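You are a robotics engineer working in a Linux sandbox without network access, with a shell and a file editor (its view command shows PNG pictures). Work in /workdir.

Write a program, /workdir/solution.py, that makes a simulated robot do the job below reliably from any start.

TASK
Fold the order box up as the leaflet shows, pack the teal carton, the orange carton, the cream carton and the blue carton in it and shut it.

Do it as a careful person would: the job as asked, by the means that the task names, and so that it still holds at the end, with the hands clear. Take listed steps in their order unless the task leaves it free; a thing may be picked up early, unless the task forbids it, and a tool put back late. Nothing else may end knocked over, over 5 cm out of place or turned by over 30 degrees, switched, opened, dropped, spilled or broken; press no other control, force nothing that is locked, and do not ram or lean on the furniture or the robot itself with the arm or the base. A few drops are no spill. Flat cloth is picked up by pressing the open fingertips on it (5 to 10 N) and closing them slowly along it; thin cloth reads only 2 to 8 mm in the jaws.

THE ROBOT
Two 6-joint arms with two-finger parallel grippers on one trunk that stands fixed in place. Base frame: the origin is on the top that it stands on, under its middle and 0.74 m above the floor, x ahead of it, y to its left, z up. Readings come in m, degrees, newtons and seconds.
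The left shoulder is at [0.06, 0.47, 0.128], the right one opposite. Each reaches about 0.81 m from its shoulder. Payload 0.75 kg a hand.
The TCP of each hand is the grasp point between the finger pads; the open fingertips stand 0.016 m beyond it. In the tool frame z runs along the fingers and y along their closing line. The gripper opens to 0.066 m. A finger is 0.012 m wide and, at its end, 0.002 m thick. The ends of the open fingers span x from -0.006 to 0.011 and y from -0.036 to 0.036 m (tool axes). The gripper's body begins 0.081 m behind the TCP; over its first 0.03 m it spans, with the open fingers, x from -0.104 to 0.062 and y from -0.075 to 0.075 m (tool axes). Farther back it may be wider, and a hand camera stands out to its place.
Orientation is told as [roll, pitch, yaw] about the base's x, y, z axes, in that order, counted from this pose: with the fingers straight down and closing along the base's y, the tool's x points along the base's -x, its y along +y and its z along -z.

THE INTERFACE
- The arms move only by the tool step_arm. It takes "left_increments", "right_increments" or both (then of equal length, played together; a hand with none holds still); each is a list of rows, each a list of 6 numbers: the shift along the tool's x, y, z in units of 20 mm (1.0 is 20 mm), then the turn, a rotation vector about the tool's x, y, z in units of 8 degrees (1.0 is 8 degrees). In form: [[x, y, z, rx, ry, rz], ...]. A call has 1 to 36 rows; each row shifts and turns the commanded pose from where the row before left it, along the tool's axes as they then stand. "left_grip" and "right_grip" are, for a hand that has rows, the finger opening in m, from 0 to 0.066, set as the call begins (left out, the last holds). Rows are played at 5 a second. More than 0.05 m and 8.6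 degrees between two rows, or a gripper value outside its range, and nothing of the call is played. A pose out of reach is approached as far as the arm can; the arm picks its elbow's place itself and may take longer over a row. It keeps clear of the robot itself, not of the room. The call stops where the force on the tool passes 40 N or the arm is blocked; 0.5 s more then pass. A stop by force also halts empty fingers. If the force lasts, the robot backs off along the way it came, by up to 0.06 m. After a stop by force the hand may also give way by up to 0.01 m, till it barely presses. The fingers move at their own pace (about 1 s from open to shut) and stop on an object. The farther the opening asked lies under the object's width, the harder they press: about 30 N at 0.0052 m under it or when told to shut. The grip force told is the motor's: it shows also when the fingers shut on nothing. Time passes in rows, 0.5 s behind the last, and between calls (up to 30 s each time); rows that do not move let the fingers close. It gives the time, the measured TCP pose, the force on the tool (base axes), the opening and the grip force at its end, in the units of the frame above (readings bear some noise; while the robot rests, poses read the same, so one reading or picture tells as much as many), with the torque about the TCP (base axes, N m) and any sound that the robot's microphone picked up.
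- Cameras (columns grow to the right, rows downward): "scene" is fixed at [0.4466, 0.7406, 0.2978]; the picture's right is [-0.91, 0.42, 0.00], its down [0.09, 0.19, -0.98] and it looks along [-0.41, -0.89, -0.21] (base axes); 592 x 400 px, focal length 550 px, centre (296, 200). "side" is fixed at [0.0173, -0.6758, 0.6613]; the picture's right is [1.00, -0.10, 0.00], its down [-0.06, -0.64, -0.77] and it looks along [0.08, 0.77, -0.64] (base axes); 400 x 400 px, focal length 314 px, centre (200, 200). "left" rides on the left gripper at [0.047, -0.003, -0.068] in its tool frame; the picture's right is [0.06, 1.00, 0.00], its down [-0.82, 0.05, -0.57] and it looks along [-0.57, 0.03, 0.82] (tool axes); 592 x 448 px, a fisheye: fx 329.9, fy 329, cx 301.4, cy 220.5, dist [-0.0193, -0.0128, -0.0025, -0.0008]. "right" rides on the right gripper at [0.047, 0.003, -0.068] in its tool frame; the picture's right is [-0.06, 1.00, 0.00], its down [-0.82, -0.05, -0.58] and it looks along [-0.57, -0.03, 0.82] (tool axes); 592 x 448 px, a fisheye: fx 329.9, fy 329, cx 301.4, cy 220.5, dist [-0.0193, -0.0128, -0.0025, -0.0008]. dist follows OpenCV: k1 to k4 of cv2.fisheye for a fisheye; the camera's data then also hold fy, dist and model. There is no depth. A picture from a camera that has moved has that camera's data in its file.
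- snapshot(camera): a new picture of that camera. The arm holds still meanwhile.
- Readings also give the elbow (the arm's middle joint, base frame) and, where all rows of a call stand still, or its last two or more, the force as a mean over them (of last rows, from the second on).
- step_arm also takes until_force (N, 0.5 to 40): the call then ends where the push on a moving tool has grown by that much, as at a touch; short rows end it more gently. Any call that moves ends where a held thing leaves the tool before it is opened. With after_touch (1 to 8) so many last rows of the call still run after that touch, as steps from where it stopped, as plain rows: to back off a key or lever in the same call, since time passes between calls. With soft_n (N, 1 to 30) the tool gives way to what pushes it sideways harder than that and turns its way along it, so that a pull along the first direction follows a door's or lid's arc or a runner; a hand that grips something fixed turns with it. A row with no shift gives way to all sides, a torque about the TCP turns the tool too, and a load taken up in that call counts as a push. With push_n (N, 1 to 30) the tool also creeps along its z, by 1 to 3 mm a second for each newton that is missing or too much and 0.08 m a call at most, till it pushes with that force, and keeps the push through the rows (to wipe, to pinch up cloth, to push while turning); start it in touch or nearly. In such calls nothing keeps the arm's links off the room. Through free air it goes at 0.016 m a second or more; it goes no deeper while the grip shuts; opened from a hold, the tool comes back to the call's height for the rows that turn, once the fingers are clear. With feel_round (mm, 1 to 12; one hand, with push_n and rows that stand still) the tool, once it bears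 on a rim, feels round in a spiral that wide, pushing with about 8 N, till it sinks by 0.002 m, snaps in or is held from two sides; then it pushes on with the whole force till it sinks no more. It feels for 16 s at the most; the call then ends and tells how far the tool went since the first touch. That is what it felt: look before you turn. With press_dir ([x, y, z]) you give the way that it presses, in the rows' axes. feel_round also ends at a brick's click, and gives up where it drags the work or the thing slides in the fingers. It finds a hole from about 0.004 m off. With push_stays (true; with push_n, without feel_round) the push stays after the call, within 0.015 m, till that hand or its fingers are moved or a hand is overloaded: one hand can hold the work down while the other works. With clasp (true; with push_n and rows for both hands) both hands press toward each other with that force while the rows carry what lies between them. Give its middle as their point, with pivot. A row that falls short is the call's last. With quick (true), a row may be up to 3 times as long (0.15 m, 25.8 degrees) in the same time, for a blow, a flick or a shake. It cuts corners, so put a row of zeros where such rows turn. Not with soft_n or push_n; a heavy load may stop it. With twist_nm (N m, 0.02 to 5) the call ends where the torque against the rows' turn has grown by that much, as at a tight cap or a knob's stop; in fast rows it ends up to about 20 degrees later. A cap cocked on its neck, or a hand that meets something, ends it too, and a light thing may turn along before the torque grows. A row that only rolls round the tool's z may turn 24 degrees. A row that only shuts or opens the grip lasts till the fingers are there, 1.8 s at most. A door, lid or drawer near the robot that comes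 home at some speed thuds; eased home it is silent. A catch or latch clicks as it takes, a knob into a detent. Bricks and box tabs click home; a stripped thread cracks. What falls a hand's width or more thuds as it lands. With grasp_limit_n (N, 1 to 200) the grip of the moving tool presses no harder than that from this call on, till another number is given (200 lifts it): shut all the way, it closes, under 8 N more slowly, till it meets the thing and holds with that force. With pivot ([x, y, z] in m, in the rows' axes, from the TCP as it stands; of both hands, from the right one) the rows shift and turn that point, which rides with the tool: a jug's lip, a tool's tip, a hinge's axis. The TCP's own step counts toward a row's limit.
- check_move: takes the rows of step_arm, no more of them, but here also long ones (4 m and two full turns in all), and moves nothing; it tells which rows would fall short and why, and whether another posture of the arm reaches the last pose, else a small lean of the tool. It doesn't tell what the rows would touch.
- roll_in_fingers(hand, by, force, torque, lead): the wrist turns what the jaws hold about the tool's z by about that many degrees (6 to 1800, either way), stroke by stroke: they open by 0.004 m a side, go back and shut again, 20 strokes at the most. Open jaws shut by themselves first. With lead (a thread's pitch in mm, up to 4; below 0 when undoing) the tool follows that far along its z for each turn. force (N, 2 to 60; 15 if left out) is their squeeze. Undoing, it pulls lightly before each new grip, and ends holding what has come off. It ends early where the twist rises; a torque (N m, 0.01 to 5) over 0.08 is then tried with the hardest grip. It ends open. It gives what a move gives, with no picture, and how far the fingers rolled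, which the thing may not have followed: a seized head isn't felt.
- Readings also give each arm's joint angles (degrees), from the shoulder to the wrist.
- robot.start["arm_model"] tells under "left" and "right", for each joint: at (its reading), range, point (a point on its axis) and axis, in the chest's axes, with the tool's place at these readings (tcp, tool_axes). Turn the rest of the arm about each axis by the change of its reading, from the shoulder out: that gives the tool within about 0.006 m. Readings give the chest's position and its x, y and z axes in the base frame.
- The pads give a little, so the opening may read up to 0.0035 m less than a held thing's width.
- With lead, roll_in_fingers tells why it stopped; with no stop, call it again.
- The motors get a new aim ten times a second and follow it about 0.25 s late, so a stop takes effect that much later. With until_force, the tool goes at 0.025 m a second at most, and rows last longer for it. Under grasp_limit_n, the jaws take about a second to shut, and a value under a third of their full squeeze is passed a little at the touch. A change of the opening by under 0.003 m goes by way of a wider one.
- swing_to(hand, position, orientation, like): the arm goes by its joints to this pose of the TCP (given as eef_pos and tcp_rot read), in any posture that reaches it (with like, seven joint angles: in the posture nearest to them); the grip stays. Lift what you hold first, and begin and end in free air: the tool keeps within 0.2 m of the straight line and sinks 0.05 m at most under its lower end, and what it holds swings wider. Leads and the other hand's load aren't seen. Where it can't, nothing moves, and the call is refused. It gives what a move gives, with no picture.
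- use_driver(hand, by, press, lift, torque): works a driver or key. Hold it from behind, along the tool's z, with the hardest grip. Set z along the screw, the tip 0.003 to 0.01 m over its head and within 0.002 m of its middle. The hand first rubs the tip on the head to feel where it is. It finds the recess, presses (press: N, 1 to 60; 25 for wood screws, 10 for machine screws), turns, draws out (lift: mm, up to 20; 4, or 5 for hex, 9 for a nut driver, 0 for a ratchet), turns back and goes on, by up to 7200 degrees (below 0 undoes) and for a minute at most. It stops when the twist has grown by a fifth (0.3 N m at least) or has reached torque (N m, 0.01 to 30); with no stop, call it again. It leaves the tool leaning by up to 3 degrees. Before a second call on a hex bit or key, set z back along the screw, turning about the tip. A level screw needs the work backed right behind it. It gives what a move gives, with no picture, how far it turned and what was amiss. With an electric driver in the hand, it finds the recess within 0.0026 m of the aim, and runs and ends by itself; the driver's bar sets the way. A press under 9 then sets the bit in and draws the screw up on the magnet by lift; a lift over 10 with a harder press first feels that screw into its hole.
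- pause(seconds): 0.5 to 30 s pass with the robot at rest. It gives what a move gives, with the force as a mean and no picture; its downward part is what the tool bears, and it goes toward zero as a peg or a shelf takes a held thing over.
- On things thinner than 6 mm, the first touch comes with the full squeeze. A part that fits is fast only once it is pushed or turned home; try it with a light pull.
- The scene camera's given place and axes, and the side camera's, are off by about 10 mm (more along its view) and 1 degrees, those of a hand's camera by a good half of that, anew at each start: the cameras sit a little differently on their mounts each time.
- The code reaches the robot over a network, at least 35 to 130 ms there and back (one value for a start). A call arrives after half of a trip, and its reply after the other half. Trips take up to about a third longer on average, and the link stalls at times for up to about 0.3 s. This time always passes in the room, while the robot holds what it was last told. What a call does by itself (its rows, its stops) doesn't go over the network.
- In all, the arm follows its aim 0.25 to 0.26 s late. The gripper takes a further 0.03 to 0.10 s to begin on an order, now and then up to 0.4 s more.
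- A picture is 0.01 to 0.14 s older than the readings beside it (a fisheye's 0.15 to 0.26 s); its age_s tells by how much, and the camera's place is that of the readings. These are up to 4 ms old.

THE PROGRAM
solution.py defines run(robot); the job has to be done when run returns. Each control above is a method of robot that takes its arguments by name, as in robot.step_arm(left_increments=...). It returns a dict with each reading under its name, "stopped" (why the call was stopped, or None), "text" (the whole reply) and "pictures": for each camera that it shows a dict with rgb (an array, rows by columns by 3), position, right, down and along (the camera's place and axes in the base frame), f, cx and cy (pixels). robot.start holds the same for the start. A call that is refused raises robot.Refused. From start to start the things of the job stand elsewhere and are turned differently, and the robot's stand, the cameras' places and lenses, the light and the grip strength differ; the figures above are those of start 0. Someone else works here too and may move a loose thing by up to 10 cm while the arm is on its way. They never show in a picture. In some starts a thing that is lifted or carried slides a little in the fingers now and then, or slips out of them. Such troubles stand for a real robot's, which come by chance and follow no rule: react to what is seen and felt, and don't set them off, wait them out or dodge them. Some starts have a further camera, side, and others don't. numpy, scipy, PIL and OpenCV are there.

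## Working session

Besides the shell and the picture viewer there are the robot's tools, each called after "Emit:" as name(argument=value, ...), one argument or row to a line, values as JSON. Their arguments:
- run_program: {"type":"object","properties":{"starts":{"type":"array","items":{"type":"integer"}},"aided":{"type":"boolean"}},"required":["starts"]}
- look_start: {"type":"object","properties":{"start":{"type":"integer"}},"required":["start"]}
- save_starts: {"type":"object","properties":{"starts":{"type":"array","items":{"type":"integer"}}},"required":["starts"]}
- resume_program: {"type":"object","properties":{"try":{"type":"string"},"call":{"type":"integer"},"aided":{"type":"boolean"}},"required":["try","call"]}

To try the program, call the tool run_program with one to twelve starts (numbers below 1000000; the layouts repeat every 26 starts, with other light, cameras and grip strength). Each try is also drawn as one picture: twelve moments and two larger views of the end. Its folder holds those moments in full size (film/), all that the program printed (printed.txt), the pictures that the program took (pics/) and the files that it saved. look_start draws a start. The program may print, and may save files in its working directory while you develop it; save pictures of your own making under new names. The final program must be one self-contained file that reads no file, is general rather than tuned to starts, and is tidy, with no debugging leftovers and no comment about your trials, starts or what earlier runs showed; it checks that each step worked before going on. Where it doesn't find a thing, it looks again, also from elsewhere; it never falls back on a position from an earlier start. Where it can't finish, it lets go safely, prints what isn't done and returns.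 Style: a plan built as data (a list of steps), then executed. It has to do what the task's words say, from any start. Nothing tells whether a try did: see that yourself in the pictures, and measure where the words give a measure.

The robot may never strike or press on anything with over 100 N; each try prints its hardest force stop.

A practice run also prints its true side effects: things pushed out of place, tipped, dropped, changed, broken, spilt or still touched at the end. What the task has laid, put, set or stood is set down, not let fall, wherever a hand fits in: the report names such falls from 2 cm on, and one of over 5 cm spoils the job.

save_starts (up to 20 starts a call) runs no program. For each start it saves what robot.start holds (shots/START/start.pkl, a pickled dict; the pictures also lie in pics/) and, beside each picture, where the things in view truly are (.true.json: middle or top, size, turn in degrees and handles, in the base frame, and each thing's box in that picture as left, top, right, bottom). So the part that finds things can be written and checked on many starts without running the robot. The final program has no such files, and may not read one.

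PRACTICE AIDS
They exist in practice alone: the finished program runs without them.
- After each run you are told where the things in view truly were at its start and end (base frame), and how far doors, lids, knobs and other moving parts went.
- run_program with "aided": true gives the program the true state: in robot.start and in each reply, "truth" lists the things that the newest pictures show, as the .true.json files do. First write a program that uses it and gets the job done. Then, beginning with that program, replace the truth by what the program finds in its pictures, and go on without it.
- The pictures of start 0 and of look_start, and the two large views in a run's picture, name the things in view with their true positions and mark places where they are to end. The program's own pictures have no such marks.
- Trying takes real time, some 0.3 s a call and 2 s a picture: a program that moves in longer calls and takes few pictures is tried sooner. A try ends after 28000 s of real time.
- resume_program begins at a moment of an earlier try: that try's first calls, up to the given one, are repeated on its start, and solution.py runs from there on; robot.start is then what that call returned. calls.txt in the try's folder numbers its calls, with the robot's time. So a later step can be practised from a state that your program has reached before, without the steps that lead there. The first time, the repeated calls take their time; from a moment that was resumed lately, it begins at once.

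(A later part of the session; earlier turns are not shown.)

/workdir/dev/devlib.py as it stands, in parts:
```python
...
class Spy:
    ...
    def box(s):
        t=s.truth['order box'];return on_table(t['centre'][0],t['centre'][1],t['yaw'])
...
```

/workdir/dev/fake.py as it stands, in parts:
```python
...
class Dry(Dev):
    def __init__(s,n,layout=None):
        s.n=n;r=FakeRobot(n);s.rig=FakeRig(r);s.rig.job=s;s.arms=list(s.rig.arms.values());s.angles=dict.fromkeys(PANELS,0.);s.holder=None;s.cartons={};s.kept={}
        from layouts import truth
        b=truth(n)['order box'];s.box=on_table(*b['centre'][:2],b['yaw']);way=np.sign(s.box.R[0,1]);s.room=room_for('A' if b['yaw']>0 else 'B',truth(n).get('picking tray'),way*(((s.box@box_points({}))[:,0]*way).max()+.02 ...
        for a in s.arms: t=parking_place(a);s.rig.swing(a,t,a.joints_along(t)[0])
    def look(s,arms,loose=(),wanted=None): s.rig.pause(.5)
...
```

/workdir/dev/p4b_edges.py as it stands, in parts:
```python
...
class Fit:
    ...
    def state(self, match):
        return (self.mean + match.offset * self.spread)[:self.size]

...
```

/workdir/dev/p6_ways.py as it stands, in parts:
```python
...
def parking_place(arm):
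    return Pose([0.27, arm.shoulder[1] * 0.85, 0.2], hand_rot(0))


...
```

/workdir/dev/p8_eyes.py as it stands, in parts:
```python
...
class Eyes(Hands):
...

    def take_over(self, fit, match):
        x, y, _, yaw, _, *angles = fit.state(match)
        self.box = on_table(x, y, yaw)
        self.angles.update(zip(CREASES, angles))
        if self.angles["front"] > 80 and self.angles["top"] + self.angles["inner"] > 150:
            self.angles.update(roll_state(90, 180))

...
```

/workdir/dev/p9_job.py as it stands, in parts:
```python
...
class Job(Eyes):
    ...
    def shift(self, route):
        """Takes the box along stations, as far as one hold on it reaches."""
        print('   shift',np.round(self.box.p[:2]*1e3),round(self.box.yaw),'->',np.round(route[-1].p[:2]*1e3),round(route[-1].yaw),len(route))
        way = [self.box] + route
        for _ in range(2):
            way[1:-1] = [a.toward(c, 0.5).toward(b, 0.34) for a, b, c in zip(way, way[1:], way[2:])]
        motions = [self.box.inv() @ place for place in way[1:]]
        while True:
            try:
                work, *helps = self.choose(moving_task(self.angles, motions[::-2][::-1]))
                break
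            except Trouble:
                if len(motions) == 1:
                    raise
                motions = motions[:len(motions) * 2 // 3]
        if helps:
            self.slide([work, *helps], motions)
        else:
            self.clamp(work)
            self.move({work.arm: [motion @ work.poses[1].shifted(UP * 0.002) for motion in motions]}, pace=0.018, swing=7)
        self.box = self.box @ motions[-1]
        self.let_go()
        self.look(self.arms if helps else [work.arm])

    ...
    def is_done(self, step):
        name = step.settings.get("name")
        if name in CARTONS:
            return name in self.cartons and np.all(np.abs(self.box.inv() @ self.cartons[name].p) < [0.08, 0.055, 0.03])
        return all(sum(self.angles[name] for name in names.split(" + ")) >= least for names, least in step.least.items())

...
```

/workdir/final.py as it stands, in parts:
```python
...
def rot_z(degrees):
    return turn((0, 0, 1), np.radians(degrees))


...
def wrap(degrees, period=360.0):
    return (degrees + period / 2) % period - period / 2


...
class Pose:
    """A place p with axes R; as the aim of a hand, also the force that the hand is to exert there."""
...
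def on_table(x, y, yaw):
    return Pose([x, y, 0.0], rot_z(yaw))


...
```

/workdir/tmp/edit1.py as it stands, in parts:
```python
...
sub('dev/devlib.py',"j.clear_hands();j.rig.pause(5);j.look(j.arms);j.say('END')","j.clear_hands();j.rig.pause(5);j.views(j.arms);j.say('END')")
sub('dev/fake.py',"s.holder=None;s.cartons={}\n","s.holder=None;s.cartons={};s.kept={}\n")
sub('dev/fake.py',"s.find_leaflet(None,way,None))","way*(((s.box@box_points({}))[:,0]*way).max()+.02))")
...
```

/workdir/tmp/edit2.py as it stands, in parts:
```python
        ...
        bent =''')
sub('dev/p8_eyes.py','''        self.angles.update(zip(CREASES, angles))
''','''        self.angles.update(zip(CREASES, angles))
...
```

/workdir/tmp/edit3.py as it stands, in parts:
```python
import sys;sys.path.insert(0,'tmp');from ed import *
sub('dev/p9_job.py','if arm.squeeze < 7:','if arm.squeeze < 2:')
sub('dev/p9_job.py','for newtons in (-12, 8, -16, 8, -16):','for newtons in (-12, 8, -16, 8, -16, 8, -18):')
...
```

```bash
cd /workdir; python3 - <<'E'
import sys; sys.path.insert(0,'tmp'); from ed import *
sub('dev/p8_eyes.py','''    def take_over(self, fit, match):
        x, y, _, yaw, _, *angles = fit.state(match)
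        self.box = on_table(x, y, yaw)
''','''    def is_packed(self, name):
        return name in self.cartons and np.all(np.abs(self.box.inv() @ self.cartons[name].p) < [0.08, 0.055, 0.03])

    def place_box(self, box):
        """Takes note of where the box is; the cartons in it have come along."""
        self.cartons.update({name: box @ self.box.inv() @ pose for name, pose in self.cartons.items() if self.is_packed(name)})
        self.box = box

    def take_over(self, fit, match):
        x, y, _, yaw, _, *angles = fit.state(match)
        self.place_box(on_table(x, y, yaw))
''')
sub('dev/p9_job.py','        self.box = self.box @ motions[-1]\n','        self.place_box(self.box @ motions[-1])\n')
sub('dev/p9_job.py','''            return name in self.cartons and np.all(np.abs(self.box.inv() @ self.cartons[name].p) < [0.08, 0.055, 0.03])
''','''            return self.is_packed(name)
''')
sub('dev/fake.py',"        for a in s.arms: t=parking_place(a)","        s.packer='left' if b['yaw']>0 else 'right'\n        for a in s.arms: t=parking_place(a)")
E
sed -n '/^def find_thing/,/^def [a-z]/p' dev/p4b_edges.py
(OMP_NUM_THREADS=1 timeout 560 python3 dev/fake.py 0 go > tmp/dry0.txt 2>&1 &) ; OMP_NUM_THREADS=1 timeout 560 python3 dev/fake.py 2 go > tmp/dry2.txt 2>&1; sleep 5; grep -v '   over\|   use' tmp/dry0.txt | cut -c1-200 | tail -50; echo; grep -v '   over\|   use' tmp/dry2.txt | cut -c1-200 | tail -50
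```

```text
def find_thing(shape, views, others, expected=None):
    """Pose of a carton or the tray: the best fit of its edges at the places that have its colour. None if there is none."""
    size = np.ptp([shape.low[0], shape.high[0]], axis=0)[:2].mean()
    xs, ys = np.arange(-0.2, 0.55, size / 12), np.arange(-0.45, 0.45, size / 12)
    grid = np.stack([*np.meshgrid(xs, ys), np.full((len(ys), len(xs)), shape.thickness + CARD)], -1)
    like, seen = np.zeros((2, len(ys), len(xs)))
    for view in views:
        tint, free = view.tint_at(grid)
        like, seen = like + free * np.exp(-0.5 * (((tint - shape.tint[:2]) / shape.tint[2]) ** 2).sum(axis=2)), seen + free
    near, far = (gaussian_filter(like, blur) / (gaussian_filter(seen, blur) + 0.1) for blur in (2.5, 9))
    spots = np.where((near - far == maximum_filter(near - far, 9)) & (near > 0.3), near - far, 0)
    starts = [(*grid.reshape(-1, 3)[i, :2], yaw) for i in np.argsort(-spots, axis=None)[:8] if spots.flat[i] > 0.04
              for yaw in range(0, 180, 20)]
    best = (0.0, None)
    for x, y, yaw in starts + ([(*expected.p[:2], expected.yaw)] if expected else []):
        fit = Fit(shape, views, [x, y, CARD, yaw, 0], [size / 5, size / 5, 0.001, 10, 0.1], others)
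        match = fit.settle()
        match = fit.climb(match.offset, 1, (1.5, 1.2))
        x, y, z, yaw, _ = fit.state(match)
        colour = map_coordinates(near, np.array([[y - ys[0]], [x - xs[0]]]) * 12 / size, order=1)[0]
        if DEBUG is not None: DEBUG.append((match.score, match.share, match.amount, colour, x, y, yaw))
        if match.share > 1.5 and colour > 0.3 and match.score * colour > best[0]:
            best = (match.score * colour, Pose([x, y, z], rot_z(yaw)))
    return best[1]


def find_leaflet(views, blank, way):
0 charts 62.210692803
total 164 
   ->(22,-12,100)n3 toll0/0 flsu:20 frsu:15 trfei:20 trbei:20 
   ->(20,-8,120)n3 toll1/0 tlbei:17 tlfei:20 
   ->(20,-18,40)n8 toll1/1 bfwu:20 
   ->(22,-12,80)n4 toll0/1 riwiis:17 
   ->(4,-18,-60)n17 toll1/0 cbw:20 ffu:20 flwu:20 frwu:18 
   ->(20,0,-150)n13 toll1/1 rl:18 ptc:20 poc:20 pcc:20 pbc:20 sl:20
   shift [ 152. -130.] 92 -> [ 220. -120.] 100 3
## 26 fold the left side up t=70 cpu=64
## 41 fold the right side up t=116 cpu=64
## 50 turn the right front ear in t=142 cpu=64
## 60 turn the right back ear in t=171 cpu=66
   shift [ 220. -120.] 100 -> [200. -80.] 120 3
## 75 turn the left back ear in t=212 cpu=68
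## 85 turn the left front ear in t=241 cpu=69
   shift [200. -80.] 120 -> [ 200. -180.] 40 8
## 107 bend the front wall up t=299 cpu=69
   shift [ 200. -180.] 40 -> [ 220. -120.] 80 4
## 143 roll the inner wall into its slots t=376 cpu=73
   shift [ 220. -120.] 80 -> [  40. -180.] -60 17
## 162 crease the back wall t=423 cpu=74
## 181 fold the flap up t=458 cpu=75
## 199 fold the left wing up t=498 cpu=75
## 218 fold the right wing up t=537 cpu=76
   shift [  40. -180.] -60 -> [200.   0.] -150 13
## 232 raise the lid t=582 cpu=77
  ?? gaps 235 {'left0@[0.21 0.16 0.02]': 0}
  ?? gaps 236 {'left0@[0.2  0.15 0.02]': 0}
  ?? gaps 237 {'left0@[0.2  0.15 0.02]': 0}
## 241 pack the teal carton t=598 cpu=77
  ?? gaps 244 {'left0@[0.2  0.23 0.02]': 0}
  ?? gaps 245 {'left0@[0.19 0.23 0.02]': 0}
  ?? gaps 246 {'left0@[0.19 0.23 0.02]': 0}
## 250 pack the orange carton t=614 cpu=77
  ?? gaps 254 {'left0@[0.11 0.15 0.02]': 0}
  ?? gaps 255 {'left0@[0.11 0.15 0.02]': 0}
  ?? gaps 256 {'left0@[0.11 0.15 0.02]': 0}
## 260 pack the cream carton t=632 cpu=78
  ?? gaps 263 {'left0@[0.11 0.23 0.02]': 0}
  ?? gaps 264 {'left0@[0.1  0.23 0.02]': 0}
  ?? gaps 265 {'left0@[0.1  0.23 0.02]': 0}
## 269 pack the blue carton t=648 cpu=78
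## 287 shut the lid t=686 cpu=78
rss 281

2 charts 103.304588451
total 84 flsu:20 
   ->(16,10,-60)n4 toll0/3 frsu:13 trfei:20 trbei:20 
   ->(32,0,10)n9 toll3/0 tlbei:16 tlfei:20 bfwu:16 riwiis:20 
   ->(34,-10,50)n5 toll1/0 cbw:20 ffu:20 flwu:20 frwu:18 rl:15 ptc:20 poc:20 pcc:20 pbc:20 sl:18
## 16 fold the left side up t=47 cpu=104
   shift [154.  23.] -84 -> [160. 100.] -60 4
## 34 fold the right side up t=101 cpu=104
## 43 turn the right front ear in t=129 cpu=104
## 52 turn the right back ear in t=157 cpu=104
   shift [160. 100.] -60 -> [320.   0.] 10 9
## 71 turn the left back ear in t=205 cpu=110
## 80 turn the left front ear in t=232 cpu=110
## 97 bend the front wall up t=278 cpu=110
## 128 roll the inner wall into its slots t=344 cpu=112
   shift [320.   0.] 10 -> [ 340. -100.] 50 5
## 148 crease the back wall t=388 cpu=114
## 167 fold the flap up t=425 cpu=116
## 186 fold the left wing up t=466 cpu=116
## 207 fold the right wing up t=509 cpu=118
## 214 raise the lid t=536 cpu=118
  ?? gaps 219 {'right0@[ 0.05 -0.19  0.02]': 0}
  ?? gaps 220 {'right0@[ 0.06 -0.19  0.02]': 0}
  ?? gaps 221 {'right0@[ 0.06 -0.19  0.02]': 0}
## 226 pack the teal carton t=556 cpu=119
  ?? gaps 229 {'right0@[ 0.05 -0.26  0.02]': 0}
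  ?? gaps 230 {'right0@[ 0.06 -0.27  0.02]': 0}
  ?? gaps 231 {'right0@[ 0.06 -0.27  0.02]': 0}
## 237 pack the orange carton t=575 cpu=119
  ?? gaps 241 {'right0@[ 0.15 -0.19  0.02]': 0}
  ?? gaps 242 {'right0@[ 0.16 -0.19  0.02]': 0}
  ?? gaps 243 {'right0@[ 0.16 -0.19  0.02]': 0}
## 248 pack the cream carton t=595 cpu=120
  ?? gaps 251 {'right0@[ 0.14 -0.27  0.02]': 0}
  ?? gaps 252 {'right0@[ 0.15 -0.28  0.02]': 0}
  ?? gaps 253 {'right0@[ 0.15 -0.28  0.02]': 0}
## 257 pack the blue carton t=612 cpu=120
## 275 shut the lid t=649 cpu=121
rss 281
```

```bash
cd /workdir; grep -n "def wrap" -A3 dev/p1_base.py; grep -n "def gap" -A4 dev/p1_base.py; grep -n "def pack" -A14 old/dev_ctx15_*/p9_job.py | head -40; grep -n "^GRIPS\|^PLACES\|^CARTONS" -A3 dev/p*_*.py
```

```text
71:def wrap(degrees, period=360.0):
72-    return (degrees + period / 2) % period - period / 2
73-
74-
104:    def gap(self, other):
105-        """Distance in m and angle in degrees."""
106-        return np.linalg.norm(other.p - self.p), np.degrees(np.linalg.norm(log_rot(self.R.T @ other.R)))
107-
108-    @property
317:    def pack(self, _, name, hands):
318-        expected = self.cartons.get(name) or self.find_carton(name)
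319-        work, = self.choose(carton_task(self.angles, self.box.inv() @ expected, PLACES[name]))
320-        arm = work.arm
321-        self.travel(arm, self.box @ work.poses[0], work.q[0], np.vstack(work.points))
322-        if arm.width < OPEN - 0.002:
323-            self.rig.move({arm: [arm.goal] * 2}, grip={arm: OPEN})
324-        carton = self.find_carton(name, arm)
325-        if np.any(np.greater(expected.gap(carton), (0.025, 20))):
326-            raise Moved(f"the {name} carton is not where it was")
327-        self.taking = gripping(carton, *work.grip)
328-        self.rig.move({arm: [self.taking.shifted(UP * 0.04), self.taking]}, pace=0.015)
329-        report(self.rig, 'down', self.box, [arm])
330-        self.rig.move({arm: [self.taking] * 5}, grip={arm: 0.0}, grasp_limit_n=18)
331-        report(self.rig, 'grip', self.box, [arm])
dev/p3_box.py:104:CARTONS = {"teal": (0.058, 0.042, 0.02), "orange": (0.062, 0.04, 0.018), "cream": (0.05, 0.036, 0.018), "blue": (0.054, 0.04, 0.02)}
dev/p3_box.py:105:PLACES = {name: Pose([u, v, CARD], rot_z(90)) for name, u, v in (
dev/p3_box.py-106-    ("teal", -0.037, -0.024), ("orange", 0.037, -0.022), ("cream", 0.037, 0.0398), ("blue", -0.037, 0.0378))}
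dev/p3_box.py-107-TINTS = {"teal": (-0.8, 0.02, 0.35), "orange": (0.8, -1.1, 0.55), "cream": (0.02, -0.13, 0.09), "blue": (-0.38, 0.55, 0.25)}
dev/p3_box.py-108-SHAPES = {name: block_shape(size, TINTS[name]) for name, size in CARTONS.items()}
--
dev/p6_ways.py:217:GRIPS = list(itertools.product((0, 180), (0, 12, 24), (0, 180)))
dev/p6_ways.py-218-
dev/p6_ways.py-219-
dev/p6_ways.py-220-def packing_task(angles, hands, **_):
```

```bash
cd /workdir; grep -n "def find_carton" -A16 old/dev_ctx15_*/p8_eyes.py; grep -n "def gripping" -A6 dev/p6_ways.py;  grep -n "def gripping" -A8 old/dev_ctx15_*/p6_ways.py; sed -n 215,232p dev/p6_ways.py
```

```text
148:    def find_carton(self, name, arm=None):
149-        """Looks for a carton from where a hand is, and from elsewhere."""
150-        expected, views = self.cartons.pop(name, None), []
151-        others = [*panel_blocks(self.box, self.angles).values()]
152-        for more in itertools.chain([self.views([arm])] if arm else [], self.overviews()):
153-            views += more
154-            pose = find_thing(SHAPES[name], views, others, expected)
155-            if pose:
156-                self.cartons[name] = pose
157-                return pose
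158-        raise Trouble(f"the {name} carton is not to be seen")
212:def gripping(carton, heading, lean, spin):
213-    """Hand pose across a carton, which is given by the middle of its underside, with x along its length."""
214-    return carton @ Pose([0, 0, 0.009], hand_rot(heading, lean, spin))
215-
216-
217-GRIPS = list(itertools.product((0, 180), (0, 12, 24), (0, 180)))
218-
215:def gripping(carton, heading, lean, spin):
216-    """Hand pose across a carton, which is given by the middle of its underside, with x along its length."""
217-    return carton @ Pose([0, 0, 0.009], hand_rot(heading, lean, spin))
218-
219-
220-GRIPS = list(itertools.product((0, 180), (0, 12, 24), (0, 180)))
221-
222-
223-def packing_task(angles, hands, **_):


GRIPS = list(itertools.product((0, 180), (0, 12, 24), (0, 180)))


def packing_task(angles, hands, **_):
    """The hand on the tray's side reaches all places in the box."""
    reaches = [Reach(with_hover([gripping(place, *grip) for place in PLACES.values()], 0.07), 0.034, grip[1] / 4000)
               for grip in GRIPS]
    return Task(angles, (reaches, [{}] * 5, EVERYTHING), hands=hands, fetching=True)


def carton_task(angles, name, cartons):
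    """A hand takes a carton from where it lies, between whatever is next to it, to its place in the box."""
    blocks = [*panel_blocks(Pose([0, 0, 0]), angles).values()]
    blocks += [block for other, pose in cartons.items() if other != name for block in SHAPES[other].blocks([pose])]
    reaches = []
    for grip, turned, along, spare in itertools.product(GRIPS, (0, 180), (0, 0.012, -0.012), (0.02, 0.01)):
```

```bash
cd /workdir; diff old/dev_ctx15_*/p4b_edges.py dev/p4b_edges.py; python3 - <<'E'
import sys; sys.path.insert(0,'tmp'); from ed import *
sub('dev/p4b_edges.py','''            best = (match.score * colour, Pose([x, y, z], rot_z(yaw)))
''','''            best = (match.score * colour, Pose([x, y, z], rot_z(expected.yaw + wrap(yaw - expected.yaw, 180) if expected else yaw)))
''')
E
grep -c "not where it was" runs/059*/printed.txt | head -20
```

```text
runs/059_start26/printed.txt:0
runs/059_start27/printed.txt:0
runs/059_start29/printed.txt:0
runs/059_start30/printed.txt:0
runs/059_start31/printed.txt:0
runs/059_start32/printed.txt:0
runs/059_start34/printed.txt:0
runs/059_start35/printed.txt:0
runs/059_start36/printed.txt:0
runs/059_start37/printed.txt:0
runs/059_start38/printed.txt:0
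runs/059_start44/printed.txt:0
```

Emit:
run_program(
  starts=[14,15,16,17,19,20,21,22,23,24,25,26],
  aided=true,
)

```text
start 14: the program ran to its end; ended at 821 s after 492 calls; force stops 0; side effects: none; picture: runs/060_start14/film.png
truly, at the start (base frame, m): order box middle [0.153, 0.02, 0.002], turned -81.0 degrees; teal carton middle [0.079, -0.21, 0.014], turned -85.0 degrees; order box inside top [0.155, 0.02, 0.003], turned -81.0 degrees; orange carton middle [0.081, -0.29, 0.013], turned -91.0 degrees; cream carton middle [0.172, -0.207, 0.013], turned -91.0 degrees; blue carton middle [0.174, -0.287, 0.014], turned -85.0 degrees; picking tray middle [0.128, -0.249, 0.006], turned -88.0 degrees; order box left lid wing middle [0.322, 0.159, 0.002], turned to 0.0 degrees (shut 90.0, open 0.0); order box left back ear middle [0.228, 0.154, 0.002], turned to 0.0 degrees (shut 90.0, open 0.0); order box right back ear middle [0.267, -0.084, 0.002], turned to 0.0 degrees (shut 90.0, open 0.0); order box right side middle [0.173, -0.099, 0.002], turned to 0.0 degrees (shut 90.0, open 0.0)
truly, at the end (base frame, m): order box middle [0.313, -0.066, 0.002], turned 10.0 degrees; teal carton middle [0.282, -0.098, 0.013], turned -79.0 degrees; order box inside top [0.313, -0.064, 0.003], turned 10.0 degrees; orange carton middle [0.354, -0.082, 0.012], turned -79.0 degrees; cream carton middle [0.343, -0.019, 0.012], turned 100.0 degrees; blue carton middle [0.271, -0.036, 0.013], turned 100.0 degrees; picking tray middle [0.128, -0.249, 0.006], turned -88.0 degrees; order box left front ear middle [0.259, -0.145, 0.026], turned to 89.6 degrees (shut 90.0, open 0.0); order box wall top middle [0.325, -0.133, 0.05], turned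 to 86.9 degrees (shut 90.0, open 0.0); order box front wall middle [0.326, -0.136, 0.026], turned to 89.4 degrees (shut 90.0, open 0.0); order box inner wall middle [0.325, -0.129, 0.026], turned to 92.2 degrees (shut 90.0, open 0.0); order box lid flap middle [0.324, -0.125, 0.028], turned to 86.4 degrees (shut 90.0, open 0.0); order box right front ear middle [0.392, -0.121, 0.026], turned to 89.6 degrees (shut 90.0, open 0.0); order box left side middle [0.218, -0.083, 0.026], turned to 89.3 degrees (shut 90.0, open 0.0); order box left lid wing middle [0.221, -0.078, 0.031], turned to 88.4 degrees (shut 90.0, open 0.0); order box lid middle [0.312, -0.059, 0.049], turned to 93.2 degrees (shut 90.0, open 0.0)
truly, parts that move: order box left lid wing turns from 90 (shut) to 0 (open) degrees: 0 at the start, 0 to 151.4 on the way, 88.4 at the end; order box left back ear turns from 90 (shut) to 0 (open) degrees: 0 at the start, -64.5 to 157.6 on the way, 89.4 at the end; order box right back ear turns from 90 (shut) to 0 (open) degrees: 0 at the start, -55.5 to 154.1 on the way, 89.4 at the end; order box right side turns from 90 (shut) to 0 (open) degrees: 0 at the start, 0 to 153.7 on the way, 89.3 at the end; order box left side turns from 90 (shut) to 0 (open) degrees: 0 at the start, 0 to 156.4 on the way, 89.3 at the end; order box right front ear turns from 90 (shut) to 0 (open) degrees: -0 at the start, -55.5 to 159.8 on the way, 89.6 at the end; order box left front ear turns from 90 (shut) to 0 (open) degrees: -0 at the start, -64.6 to 159.2 on the way, 89.6 at the end; order box back wall turns from 90 (shut) to 0 (open) degrees: -0 at the start, -1.3 to 90.5 on the way, 87.4 at the end
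                                                                                                                                                                                                                                                                                                                                                                                                                                                                                                                                                                                                                                                                                                                                                                                                                                                                                                                                                                                                                                                                                                                                                                                                                                                                                                                                                                                                                                                                                                                                                                                                                                                                                                                                                                                                                                                                                                                                                                                                                                                                                                                                                                                                                                                                                                                                                                                                                                                                                                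                                                                                                  .

start 15: the program ran to its end; ended at 1222 s after 754 calls; force stops 0; side effects: none; picture: runs/060_start15/film.png
truly, at the start (base frame, m): order box middle [0.189, 0.057, 0.002], turned -104.0 degrees; teal carton middle [0.08, -0.203, 0.014], turned -98.0 degrees; order box inside top [0.19, 0.056, 0.003], turned -104.0 degrees; orange carton middle [0.064, -0.281, 0.013], turned -104.0 degrees; cream carton middle [0.171, -0.221, 0.013], turned -104.0 degrees; blue carton middle [0.156, -0.3, 0.014], turned -98.0 degrees; order box left back ear middle [0.311, 0.15, 0.002], turned to 0.0 degrees (shut 90.0, open 0.0); picking tray middle [0.119, -0.252, 0.006], turned -101.0 degrees; order box left side middle [0.218, 0.174, 0.002], turned to 0.0 degrees (shut 90.0, open 0.0); order box leaflet middle [0.58, 0.132, 0.133], turned -82.0 degrees; order box left lid wing middle [0.399, 0.117, 0.002], turned to 0.0 degrees (shut 90.0, open 0.0); order box left front ear middle [0.124, 0.198, 0.002], turned to -0.0 degrees (shut 90.0, open 0.0); order box right lid wing middle [0.345, -0.096, 0.002], turned to 0.0 degrees (shut 90.0, open 0.0)
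truly, at the end (base frame, m): order box middle [0.363, -0.046, 0.002], turned 72.0 degrees; teal carton middle [0.08, -0.203, 0.014], turned -98.0 degrees; order box inside top [0.361, -0.045, 0.003], turned 72.0 degrees; orange carton middle [0.064, -0.281, 0.013], turned -104.0 degrees; cream carton middle [0.171, -0.221, 0.013], turned -104.0 degrees; blue carton middle [0.156, -0.3, 0.014], turned -98.0 degrees; picking tray middle [0.119, -0.252, 0.006], turned -101.0 degrees; order box left side middle [0.333, -0.138, 0.026], turned to 89.6 degrees (shut 90.0, open 0.0); order box left front ear middle [0.407, -0.131, 0.026], turned to 89.6 degrees (shut 90.0, open 0.0); order box right lid wing middle [0.217, 0.117, 0.009], turned to 0.5 degrees (shut 90.0, open 0.0); order box left back ear middle [0.275, -0.091, 0.026], turned to 86.1 degrees (shut 90.0, open 0.0); order box left lid wing middle [0.155, -0.076, 0.027], turned to 86.2 degrees (shut 90.0, open 0.0); order box wall top middle [0.428, -0.067, 0.05], turned to 75.8 degrees (shut 90.0, open 0.0); order box right back ear middle [0.314, 0.044, 0.026], turned to 77.1 degrees (shut 90.0, open 0.0); order box inner wall middle [0.425, -0.066, 0.028], turned to 103.1 degrees (shut 90.0, open 0.0); order box front wall middle [0.431, -0.068, 0.026], turned to 89.6 degrees (shut 90.0, open 0.0)
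truly, parts that move: order box left back ear turns from 90 (shut) to 0 (open) degrees: 0 at the start, -60.9 to 156.5 on the way, 86.1 at the end; order box left side turns from 90 (shut) to 0 (open) degrees: 0 at the start, 0 to 155.3 on the way, 89.6 at the end; order box left lid wing turns from 90 (shut) to 0 (open) degrees: 0 at the start, 0 to 147 on the way, 86.2 at the end; order box left front ear turns from 90 (shut) to 0 (open) degrees: -0 at the start, -60.9 to 158.9 on the way, 89.6 at the end; order box right lid wing turns from 90 (shut) to 0 (open) degrees: 0 at the start, 0 to 14 on the way, 0.5 at the end; order box right back ear turns from 90 (shut) to 0 (open) degrees: 0 at the start, -57.3 to 157.1 on the way, 77.1 at the end; order box right side turns from 90 (shut) to 0 (open) degrees: 0 at the start, 0 to 154.2 on the way, 88.6 at the end; order box front wall turns from 90 (shut) to 0 (open) degrees: -0 at the start, -0.2 to 90.6 on the way, 89.6 at the end
                                                                                                                                                                                                                                                                                                                                                                                                                                                                                                                                                                                                                                                                                                                                                                                                                                                                                                                                                                                                                                                                                                                                                                                                                                                                                                                                                                                                                                                      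                                                                                                                                                                                                                                                                                                                                                                                                                                                                                                                                                                                                                                                                                                                                                                                                                                                                                                                                                                                                                                                                                                                                            .

start 16: the program ran to its end; ended at 907 s after 550 calls; force stops 0; side effects: none; picture: runs/060_start16/film.png
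truly, at the start (base frame, m): order box middle [0.172, -0.137, 0.002], turned 108.0 degrees; teal carton middle [0.179, 0.178, 0.014], turned 97.0 degrees; order box inside top [0.171, -0.137, 0.003], turned 108.0 degrees; orange carton middle [0.173, 0.257, 0.013], turned 91.0 degrees; cream carton middle [0.086, 0.171, 0.013], turned 91.0 degrees; blue carton middle [0.08, 0.25, 0.014], turned 97.0 degrees; order box left front ear middle [0.302, -0.221, 0.002], turned to -0.0 degrees (shut 90.0, open 0.0); order box left side middle [0.21, -0.251, 0.002], turned to 0.0 degrees (shut 90.0, open 0.0); order box left back ear middle [0.119, -0.281, 0.002], turned to 0.0 degrees (shut 90.0, open 0.0); picking tray middle [0.128, 0.214, 0.006], turned 94.0 degrees; order box front wall middle [0.264, -0.107, 0.002], turned to -0.0 degrees (shut 90.0, open 0.0); order box wall top middle [0.29, -0.099, 0.002], turned to -0.0 degrees (shut 90.0, open 0.0); order box inner wall middle [0.315, -0.09, 0.002], turned to -0.0 degrees (shut 90.0, open 0.0)
truly, at the end (base frame, m): order box middle [0.208, -0.079, 0.002], turned -163.0 degrees; teal carton middle [0.235, -0.045, 0.013], turned 107.0 degrees; order box inside top [0.208, -0.081, 0.003], turned -163.0 degrees; orange carton middle [0.166, -0.066, 0.012], turned -74.0 degrees; cream carton middle [0.184, -0.127, 0.012], turned 107.0 degrees; blue carton middle [0.255, -0.106, 0.013], turned 107.0 degrees; order box back wall middle [0.229, -0.149, 0.026], turned to 87.5 degrees (shut 90.0, open 0.0); picking tray middle [0.128, 0.214, 0.006], turned 94.0 degrees; order box right back ear middle [0.161, -0.165, 0.025], turned to 89.4 degrees (shut 90.0, open 0.0); order box left back ear middle [0.294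, -0.124, 0.026], turned to 89.5 degrees (shut 90.0, open 0.0); order box lid middle [0.21, -0.086, 0.047], turned to 94.4 degrees (shut 90.0, open 0.0); order box right lid wing middle [0.123, -0.11, 0.029], turned to 95.0 degrees (shut 90.0, open 0.0); order box right side middle [0.115, -0.108, 0.026], turned to 90.0 degrees (shut 90.0, open 0.0); order box left lid wing middle [0.298, -0.057, 0.029], turned to 87.8 degrees (shut 90.0, open 0.0); order box left side middle [0.3, -0.051, 0.026], turned to 89.5 degrees (shut 90.0, open 0.0); order box wall top middle [0.187, -0.014, 0.05], turned to 87.5 degrees (shut 90.0, open 0.0)
truly, parts that move: order box left front ear turns from 90 (shut) to 0 (open) degrees: -0 at the start, -48.1 to 154.3 on the way, 89.6 at the end; order box left side turns from 90 (shut) to 0 (open) degrees: 0 at the start, 0 to 151.6 on the way, 89.5 at the end; order box left back ear turns from 90 (shut) to 0 (open) degrees: 0 at the start, -48 to 153.7 on the way, 89.5 at the end; order box front wall turns from 90 (shut) to 0 (open) degrees: -0 at the start, -0.1 to 90.7 on the way, 89.4 at the end; order box wall top turns from 90 (shut) to 0 (open) degrees: -0 at the start, -0 to 89.4 on the way, 87.5 at the end; order box inner wall turns from 90 (shut) to 0 (open) degrees: -0 at the start, -0 to 129 on the way, 91.6 at the end; order box back wall turns from 90 (shut) to 0 (open) degrees: -0 at the start, -1.3 to 90.5 on the way, 87.5 at the end; order box left lid wing turns from 90 (shut) to 0 (open) degrees: 0 at the start, 0 to 148.1 on the way, 87.8 at the end
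                                                                                                                                                                                                                                                                                                                                                                                                                                                                                                                                                                                                                                                                                                                                                                                                                                                                                                                                                                                                                                                                                                                                                                                                                                                                                                                                                                                                                                                                                                                                                                                                                                                                                                                                                                                                                                                                                                                                                                                                                                                                                                                                                                                                                                                                                                                                                                                                                                                                                                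                                                                                                  .

start 17: the program ran to its end; ended at 1110 s after 679 calls; force stops 0; side effects: none; picture: runs/060_start17/film.png
truly, at the start (base frame, m): order box middle [0.163, -0.058, 0.002], turned 92.0 degrees; teal carton middle [0.176, 0.147, 0.014], turned 85.0 degrees; order box inside top [0.162, -0.058, 0.003], turned 92.0 degrees; orange carton middle [0.187, 0.226, 0.013], turned 79.0 degrees; cream carton middle [0.084, 0.159, 0.013], turned 79.0 degrees; blue carton middle [0.095, 0.239, 0.014], turned 85.0 degrees; order box wall top middle [0.287, -0.054, 0.002], turned to -0.0 degrees (shut 90.0, open 0.0); order box inner wall middle [0.313, -0.053, 0.002], turned to -0.0 degrees (shut 90.0, open 0.0); order box right front ear middle [0.257, 0.066, 0.002], turned to -0.0 degrees (shut 90.0, open 0.0); order box front wall middle [0.259, -0.055, 0.002], turned to -0.0 degrees (shut 90.0, open 0.0); order box right side middle [0.159, 0.063, 0.002], turned to 0.0 degrees (shut 90.0, open 0.0); order box left front ear middle [0.265, -0.175, 0.002], turned to -0.0 degrees (shut 90.0, open 0.0); order box left side middle [0.168, -0.179, 0.002], turned to 0.0 degrees (shut 90.0, open 0.0); order box right back ear middle [0.064, 0.059, 0.002], turned to 0.0 degrees (shut 90.0, open 0.0); order box back wall middle [0.068, -0.061, 0.002], turned to -0.0 degrees (shut 90.0, open 0.0); picking tray middle [0.134, 0.193, 0.006], turned 82.0 degrees
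truly, at the end (base frame, m): order box middle [0.204, -0.079, 0.002], turned 178.0 degrees; teal carton middle [0.242, -0.056, 0.013], turned 89.0 degrees; order box inside top [0.204, -0.081, 0.003], turned 178.0 degrees; orange carton middle [0.168, -0.055, 0.012], turned -92.0 degrees; cream carton middle [0.165, -0.118, 0.012], turned 88.0 degrees; order box left back ear middle [0.271, -0.15, 0.026], turned to 89.4 degrees (shut 90.0, open 0.0); order box back wall middle [0.201, -0.152, 0.026], turned to 87.4 degrees (shut 90.0, open 0.0); picking tray middle [0.134, 0.193, 0.006], turned 82.0 degrees; order box right back ear middle [0.132, -0.145, 0.026], turned to 89.4 degrees (shut 90.0, open 0.0); order box lid middle [0.204, -0.086, 0.048], turned to 93.7 degrees (shut 90.0, open 0.0); order box left lid wing middle [0.296, -0.087, 0.03], turned to 89.7 degrees (shut 90.0, open 0.0); order box left side middle [0.301, -0.083, 0.026], turned to 89.6 degrees (shut 90.0, open 0.0); order box right lid wing middle [0.113, -0.08, 0.03], turned to 94.6 degrees (shut 90.0, open 0.0); order box right side middle [0.107, -0.076, 0.026], turned to 89.4 degrees (shut 90.0, open 0.0); order box wall top middle [0.207, -0.011, 0.05], turned to 89.3 degrees (shut 90.0, open 0.0); order box left front ear middle [0.274, -0.014, 0.026], turned to 89.6 degrees (shut 90.0, open 0.0)
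truly, parts that move: order box wall top turns from 90 (shut) to 0 (open) degrees: -0 at the start, -0 to 91.3 on the way, 89.3 at the end; order box inner wall turns from 90 (shut) to 0 (open) degrees: -0 at the start, -0 to 128.9 on the way, 89.8 at the end; order box right front ear turns from 90 (shut) to 0 (open) degrees: -0 at the start, -62.9 to 154.4 on the way, 89.6 at the end; order box front wall turns from 90 (shut) to 0 (open) degrees: -0 at the start, -0 to 90.7 on the way, 89.4 at the end; order box right side turns from 90 (shut) to 0 (open) degrees: 0 at the start, 0 to 155.9 on the way, 89.4 at the end; order box left front ear turns from 90 (shut) to 0 (open) degrees: -0 at the start, -57.8 to 155.1 on the way, 89.6 at the end; order box left side turns from 90 (shut) to 0 (open) degrees: 0 at the start, 0 to 154.3 on the way, 89.6 at the end; order box right back ear turns from 90 (shut) to 0 (open) degrees: 0 at the start, -62.9 to 153 on the way, 89.4 at the end
                                                                                                                                                                                                                                                                                                                                                                                                                                                                                                                                                                                                                                                                                                                                                                                                                                                                                                                                                                                                                                                                                                                                                                                                                                                                                                                                                                                                                                                       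                                                                                                                                                                                                                                                                                                                                                                                                                                                                                                                                                                                                                                                                                                                                                                                                                                                                                                                                                                                                                                                                                                                                           .

start 19: the program ran to its end; ended at 1008 s after 629 calls; force stops 0; side effects: none; picture: runs/060_start19/film.png
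truly, at the start (base frame, m): order box middle [0.121, 0.146, 0.002], turned -88.0 degrees; teal carton middle [0.024, -0.15, 0.014], turned -102.0 degrees; order box inside top [0.123, 0.147, 0.003], turned -88.0 degrees; orange carton middle [0.002, -0.227, 0.013], turned -108.0 degrees; cream carton middle [0.113, -0.175, 0.013], turned -108.0 degrees; blue carton middle [0.092, -0.252, 0.014], turned -102.0 degrees; order box left lid wing middle [0.307, 0.262, 0.002], turned to 0.0 degrees (shut 90.0, open 0.0); picking tray middle [0.059, -0.202, 0.006], turned -105.0 degrees; order box left back ear middle [0.213, 0.27, 0.002], turned to 0.0 degrees (shut 90.0, open 0.0); order box lid flap middle [0.394, 0.155, 0.002], turned to 0.0 degrees (shut 90.0, open 0.0); order box lid middle [0.308, 0.152, 0.002], turned to 0.0 degrees (shut 90.0, open 0.0); order box left side middle [0.118, 0.267, 0.002], turned to 0.0 degrees (shut 90.0, open 0.0)
truly, at the end (base frame, m): order box middle [0.223, 0.042, 0.002], turned -30.0 degrees; teal carton middle [0.178, 0.038, 0.013], turned -120.0 degrees; order box inside top [0.224, 0.044, 0.003], turned -30.0 degrees; orange carton middle [0.24, 0.001, 0.012], turned -121.0 degrees; cream carton middle [0.274, 0.059, 0.012], turned -120.0 degrees; blue carton middle [0.21, 0.094, 0.013], turned -120.0 degrees; order box left back ear middle [0.198, 0.137, 0.026], turned to 89.5 degrees (shut 90.0, open 0.0); order box back wall middle [0.26, 0.105, 0.026], turned to 88.3 degrees (shut 90.0, open 0.0); picking tray middle [0.059, -0.202, 0.006], turned -105.0 degrees; order box left lid wing middle [0.145, 0.093, 0.029], turned to 87.9 degrees (shut 90.0, open 0.0); order box left side middle [0.14, 0.091, 0.026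], turned to 89.8 degrees (shut 90.0, open 0.0); order box right back ear middle [0.318, 0.066, 0.026], turned to 89.5 degrees (shut 90.0, open 0.0); order box lid middle [0.226, 0.048, 0.047], turned to 93.5 degrees (shut 90.0, open 0.0); order box wall top middle [0.188, -0.017, 0.05], turned to 88.1 degrees (shut 90.0, open 0.0); order box front wall middle [0.187, -0.02, 0.026], turned to 89.4 degrees (shut 90.0, open 0.0); order box right side middle [0.307, -0.007, 0.026], turned to 89.4 degrees (shut 90.0, open 0.0)
truly, parts that move: order box left lid wing turns from 90 (shut) to 0 (open) degrees: 0 at the start, 0 to 149.7 on the way, 87.9 at the end; order box left back ear turns from 90 (shut) to 0 (open) degrees: 0 at the start, -63.4 to 154.8 on the way, 89.5 at the end; order box lid flap turns from 90 (shut) to 0 (open) degrees: 0 at the start, 0 to 110.7 on the way, 86.4 at the end; order box lid turns from 90 (shut) to 0 (open) degrees: 0 at the start, -0.8 to 93.5 on the way, 93.5 at the end; order box left side turns from 90 (shut) to 0 (open) degrees: 0 at the start, 0 to 156.1 on the way, 89.8 at the end; order box back wall turns from 90 (shut) to 0 (open) degrees: -0 at the start, -1.1 to 90.5 on the way, 88.3 at the end; order box left front ear turns from 90 (shut) to 0 (open) degrees: -0 at the start, -63.4 to 159.8 on the way, 89.6 at the end; order box front wall turns from 90 (shut) to 0 (open) degrees: -0 at the start, -0.2 to 90.6 on the way, 89.4 at the end
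                                                                                                                                                                                                                                                                                                                                                                                                                                                                                                                                                                                                                                                                                                                                                                                                                                                                                                                                                                                                                                                                                                                                                                                                                                                                                                                                                                                                                                                                                                                                                                                                                                                                                                                                                                                                                                                                                                                                                                                                                                                                                                                                                                                                                                                                                                                                                                                                                                                                                                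                                                                                                  .

start 20: the program ran to its end; ended at 929 s after 558 calls; force stops 0; side effects: none; picture: runs/060_start20/film.png
truly, at the start (base frame, m): order box middle [0.134, -0.085, 0.002], turned 90.0 degrees; teal carton middle [0.162, 0.141, 0.014], turned 71.0 degrees; order box inside top [0.132, -0.085, 0.003], turned 90.0 degrees; orange carton middle [0.192, 0.215, 0.013], turned 65.0 degrees; cream carton middle [0.076, 0.175, 0.013], turned 65.0 degrees; blue carton middle [0.105, 0.25, 0.014], turned 71.0 degrees; order box left front ear middle [0.232, -0.205, 0.002], turned to -0.0 degrees (shut 90.0, open 0.0); picking tray middle [0.132, 0.196, 0.006], turned 68.0 degrees; order box left side middle [0.135, -0.206, 0.002], turned to 0.0 degrees (shut 90.0, open 0.0); order box inner wall middle [0.284, -0.084, 0.002], turned to 0.0 degrees (shut 90.0, open 0.0)
truly, at the end (base frame, m): order box middle [0.224, -0.062, 0.002], turned -162.0 degrees; teal carton middle [0.252, -0.027, 0.013], turned -72.0 degrees; order box inside top [0.225, -0.064, 0.003], turned -162.0 degrees; orange carton middle [0.182, -0.051, 0.012], turned -72.0 degrees; cream carton middle [0.201, -0.112, 0.012], turned 108.0 degrees; blue carton middle [0.271, -0.087, 0.013], turned 108.0 degrees; picking tray middle [0.132, 0.196, 0.006], turned 68.0 degrees; order box right back ear middle [0.178, -0.149, 0.026], turned to 89.4 degrees (shut 90.0, open 0.0); order box back wall middle [0.246, -0.132, 0.026], turned to 87.4 degrees (shut 90.0, open 0.0); order box left back ear middle [0.311, -0.106, 0.026], turned to 89.4 degrees (shut 90.0,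 open 0.0); order box lid middle [0.226, -0.069, 0.048], turned to 93.9 degrees (shut 90.0, open 0.0); order box right lid wing middle [0.137, -0.095, 0.03], turned to 89.0 degrees (shut 90.0, open 0.0); order box right side middle [0.132, -0.092, 0.026], turned to 89.4 degrees (shut 90.0, open 0.0); order box left lid wing middle [0.314, -0.039, 0.03], turned to 88.2 degrees (shut 90.0, open 0.0); order box left side middle [0.316, -0.033, 0.026], turned to 89.4 degrees (shut 90.0, open 0.0); order box left front ear middle [0.268, 0.023, 0.026], turned to 89.6 degrees (shut 90.0, open 0.0)
truly, parts that move: order box left front ear turns from 90 (shut) to 0 (open) degrees: -0 at the start, -54.1 to 153.7 on the way, 89.6 at the end; order box left side turns from 90 (shut) to 0 (open) degrees: 0 at the start, 0 to 153.3 on the way, 89.4 at the end; order box inner wall turns from 90 (shut) to 0 (open) degrees: 0 at the start, 0 to 130 on the way, 92 at the end; order box left back ear turns from 90 (shut) to 0 (open) degrees: 0 at the start, -54 to 153.9 on the way, 89.4 at the end; order box front wall turns from 90 (shut) to 0 (open) degrees: -0 at the start, -0.1 to 90.6 on the way, 89.4 at the end; order box wall top turns from 90 (shut) to 0 (open) degrees: -0 at the start, -0 to 89.2 on the way, 87.2 at the end; order box right front ear turns from 90 (shut) to 0 (open) degrees: -0 at the start, -69.4 to 156.4 on the way, 89.6 at the end; order box right side turns from 90 (shut) to 0 (open) degrees: 0 at the start, 0 to 158 on the way, 89.4 at the end
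                                                                                                                                                                                                                                                                                                                                                                                                                                                                                                                                                                                                                                                                                                                                                                                                                                                                                                                                                                                                                                                                                                                                                                                                                                                                                                                                                                                                                                                                                                                                                                                                                                                                                                                                                                                                                                                                                                                                                                                                                                                                                                                                                                                                                                                                                                                                                                                                                                                                                                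                                                                                                  .

start 21: the program ran to its end; ended at 874 s after 533 calls; force stops 0; side effects: none; picture: runs/060_start21/film.png
truly, at the start (base frame, m): order box middle [0.156, -0.092, 0.002], turned 92.0 degrees; teal carton middle [0.188, 0.174, 0.014], turned 91.0 degrees; order box inside top [0.155, -0.092, 0.003], turned 92.0 degrees; orange carton middle [0.191, 0.254, 0.013], turned 85.0 degrees; cream carton middle [0.095, 0.177, 0.013], turned 85.0 degrees; blue carton middle [0.098, 0.257, 0.014], turned 91.0 degrees; picking tray middle [0.142, 0.216, 0.006], turned 88.0 degrees; order box left front ear middle [0.257, -0.209, 0.002], turned to -0.0 degrees (shut 90.0, open 0.0); order box left side middle [0.16, -0.212, 0.002], turned to 0.0 degrees (shut 90.0, open 0.0); order box right front ear middle [0.25, 0.032, 0.002], turned to -0.0 degrees (shut 90.0, open 0.0); order box inner wall middle [0.306, -0.087, 0.002], turned to -0.0 degrees (shut 90.0, open 0.0); order box wall top middle [0.279, -0.088, 0.002], turned to -0.0 degrees (shut 90.0, open 0.0)
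truly, at the end (base frame, m): order box middle [0.176, 0.041, 0.002], turned -175.0 degrees; teal carton middle [0.212, 0.068, 0.013], turned 95.0 degrees; order box inside top [0.176, 0.04, 0.003], turned -175.0 degrees; orange carton middle [0.138, 0.06, 0.012], turned -85.0 degrees; cream carton middle [0.142, -0.003, 0.012], turned 95.0 degrees; blue carton middle [0.217, 0.007, 0.013], turned 95.0 degrees; picking tray middle [0.142, 0.216, 0.006], turned 88.0 degrees; order box left front ear middle [0.238, 0.115, 0.026], turned to 89.6 degrees (shut 90.0, open 0.0); order box wall top middle [0.17, 0.11, 0.05], turned to 87.9 degrees (shut 90.0, open 0.0); order box front wall middle [0.17, 0.113, 0.026], turned to 89.4 degrees (shut 90.0, open 0.0); order box inner wall middle [0.171, 0.106, 0.026], turned to 91.2 degrees (shut 90.0, open 0.0); order box lid flap middle [0.171, 0.101, 0.029], turned to 86.5 degrees (shut 90.0, open 0.0); order box right front ear middle [0.103, 0.104, 0.026], turned to 89.6 degrees (shut 90.0, open 0.0); order box left side middle [0.273, 0.049, 0.026], turned to 89.3 degrees (shut 90.0, open 0.0); order box left lid wing middle [0.269, 0.045, 0.031], turned to 88.2 degrees (shut 90.0, open 0.0); order box lid middle [0.177, 0.034, 0.049], turned to 93.1 degrees (shut 90.0, open 0.0)
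truly, parts that move: order box left front ear turns from 90 (shut) to 0 (open) degrees: -0 at the start, -58.7 to 153.9 on the way, 89.6 at the end; order box left side turns from 90 (shut) to 0 (open) degrees: 0 at the start, 0 to 154.6 on the way, 89.3 at the end; order box right front ear turns from 90 (shut) to 0 (open) degrees: -0 at the start, -59.9 to 159.3 on the way, 89.6 at the end; order box inner wall turns from 90 (shut) to 0 (open) degrees: -0 at the start, -0 to 132.2 on the way, 91.2 at the end; order box wall top turns from 90 (shut) to 0 (open) degrees: -0 at the start, -0 to 89.7 on the way, 87.9 at the end; order box left back ear turns from 90 (shut) to 0 (open) degrees: 0 at the start, -58.7 to 155.3 on the way, 89.4 at the end; order box front wall turns from 90 (shut) to 0 (open) degrees: -0 at the start, -0.2 to 90.6 on the way, 89.4 at the end; order box back wall turns from 90 (shut) to 0 (open) degrees: -0 at the start, -1 to 90.5 on the way, 87.4 at the end
                                                                                                                                                                                                                                                                                                                                                                                                                                                                                                                                                                                                                                                                                                                                                                                                                                                                                                                                                                                                                                                                                                                                                                                                                                                                                                                                                                                                                                                    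                                                                                                                                                                                                                                                                                                                                                                                                                                                                                                                                                                                                                                                                                                                                                                                                                                                                                                                                                                                                                                                                                                                                              .

start 22: the program ran to its end; ended at 1076 s after 653 calls; force stops 1, the hardest at 40 N; side effects: none; picture: runs/060_start22/film.png
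truly, at the start (base frame, m): order box middle [0.185, 0.025, 0.002], turned -119.0 degrees; teal carton middle [0.068, -0.209, 0.014], turned -83.0 degrees; order box inside top [0.187, 0.024, 0.003], turned -119.0 degrees; orange carton middle [0.074, -0.289, 0.013], turned -89.0 degrees; cream carton middle [0.161, -0.202, 0.013], turned -89.0 degrees; blue carton middle [0.167, -0.282, 0.014], turned -83.0 degrees; order box leaflet middle [0.564, 0.126, 0.133], turned -77.0 degrees; order box left side middle [0.244, 0.13, 0.002], turned to 0.0 degrees (shut 90.0, open 0.0); order box left front ear middle [0.159, 0.177, 0.002], turned to -0.0 degrees (shut 90.0, open 0.0); picking tray middle [0.119, -0.245, 0.006], turned -86.0 degrees; order box left back ear middle [0.327, 0.084, 0.002], turned to 0.0 degrees (shut 90.0, open 0.0); order box right lid wing middle [0.297, -0.163, 0.002], turned to 0.0 degrees (shut 90.0, open 0.0)
truly, at the end (base frame, m): order box middle [0.336, -0.083, 0.002], turned 41.0 degrees; teal carton middle [0.321, -0.121, 0.013], turned -50.0 degrees; order box inside top [0.335, -0.082, 0.003], turned 41.0 degrees; orange carton middle [0.374, -0.073, 0.012], turned -48.0 degrees; cream carton middle [0.336, -0.028, 0.012], turned -49.0 degrees; blue carton middle [0.285, -0.078, 0.013], turned 131.0 degrees; order box left front ear middle [0.33, -0.179, 0.026], turned to 89.5 degrees (shut 90.0, open 0.0); picking tray middle [0.119, -0.245, 0.006], turned -86.0 degrees; order box left side middle [0.263, -0.147, 0.026], turned to 89.3 degrees (shut 90.0, open 0.0); order box left lid wing middle [0.265, -0.14, 0.031], turned to 92.2 degrees (shut 90.0, open 0.0); order box wall top middle [0.382, -0.135, 0.051], turned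 to 62.6 degrees (shut 90.0, open 0.0); order box front wall middle [0.384, -0.137, 0.026], turned to 89.0 degrees (shut 90.0, open 0.0); order box inner wall middle [0.376, -0.129, 0.03], turned to 105.2 degrees (shut 90.0, open 0.0); order box lid flap middle [0.373, -0.125, 0.029], turned to 98.3 degrees (shut 90.0, open 0.0); order box lid middle [0.331, -0.078, 0.049], turned to 93.1 degrees (shut 90.0, open 0.0); order box left back ear middle [0.239, -0.077, 0.026], turned to 89.4 degrees (shut 90.0, open 0.0)
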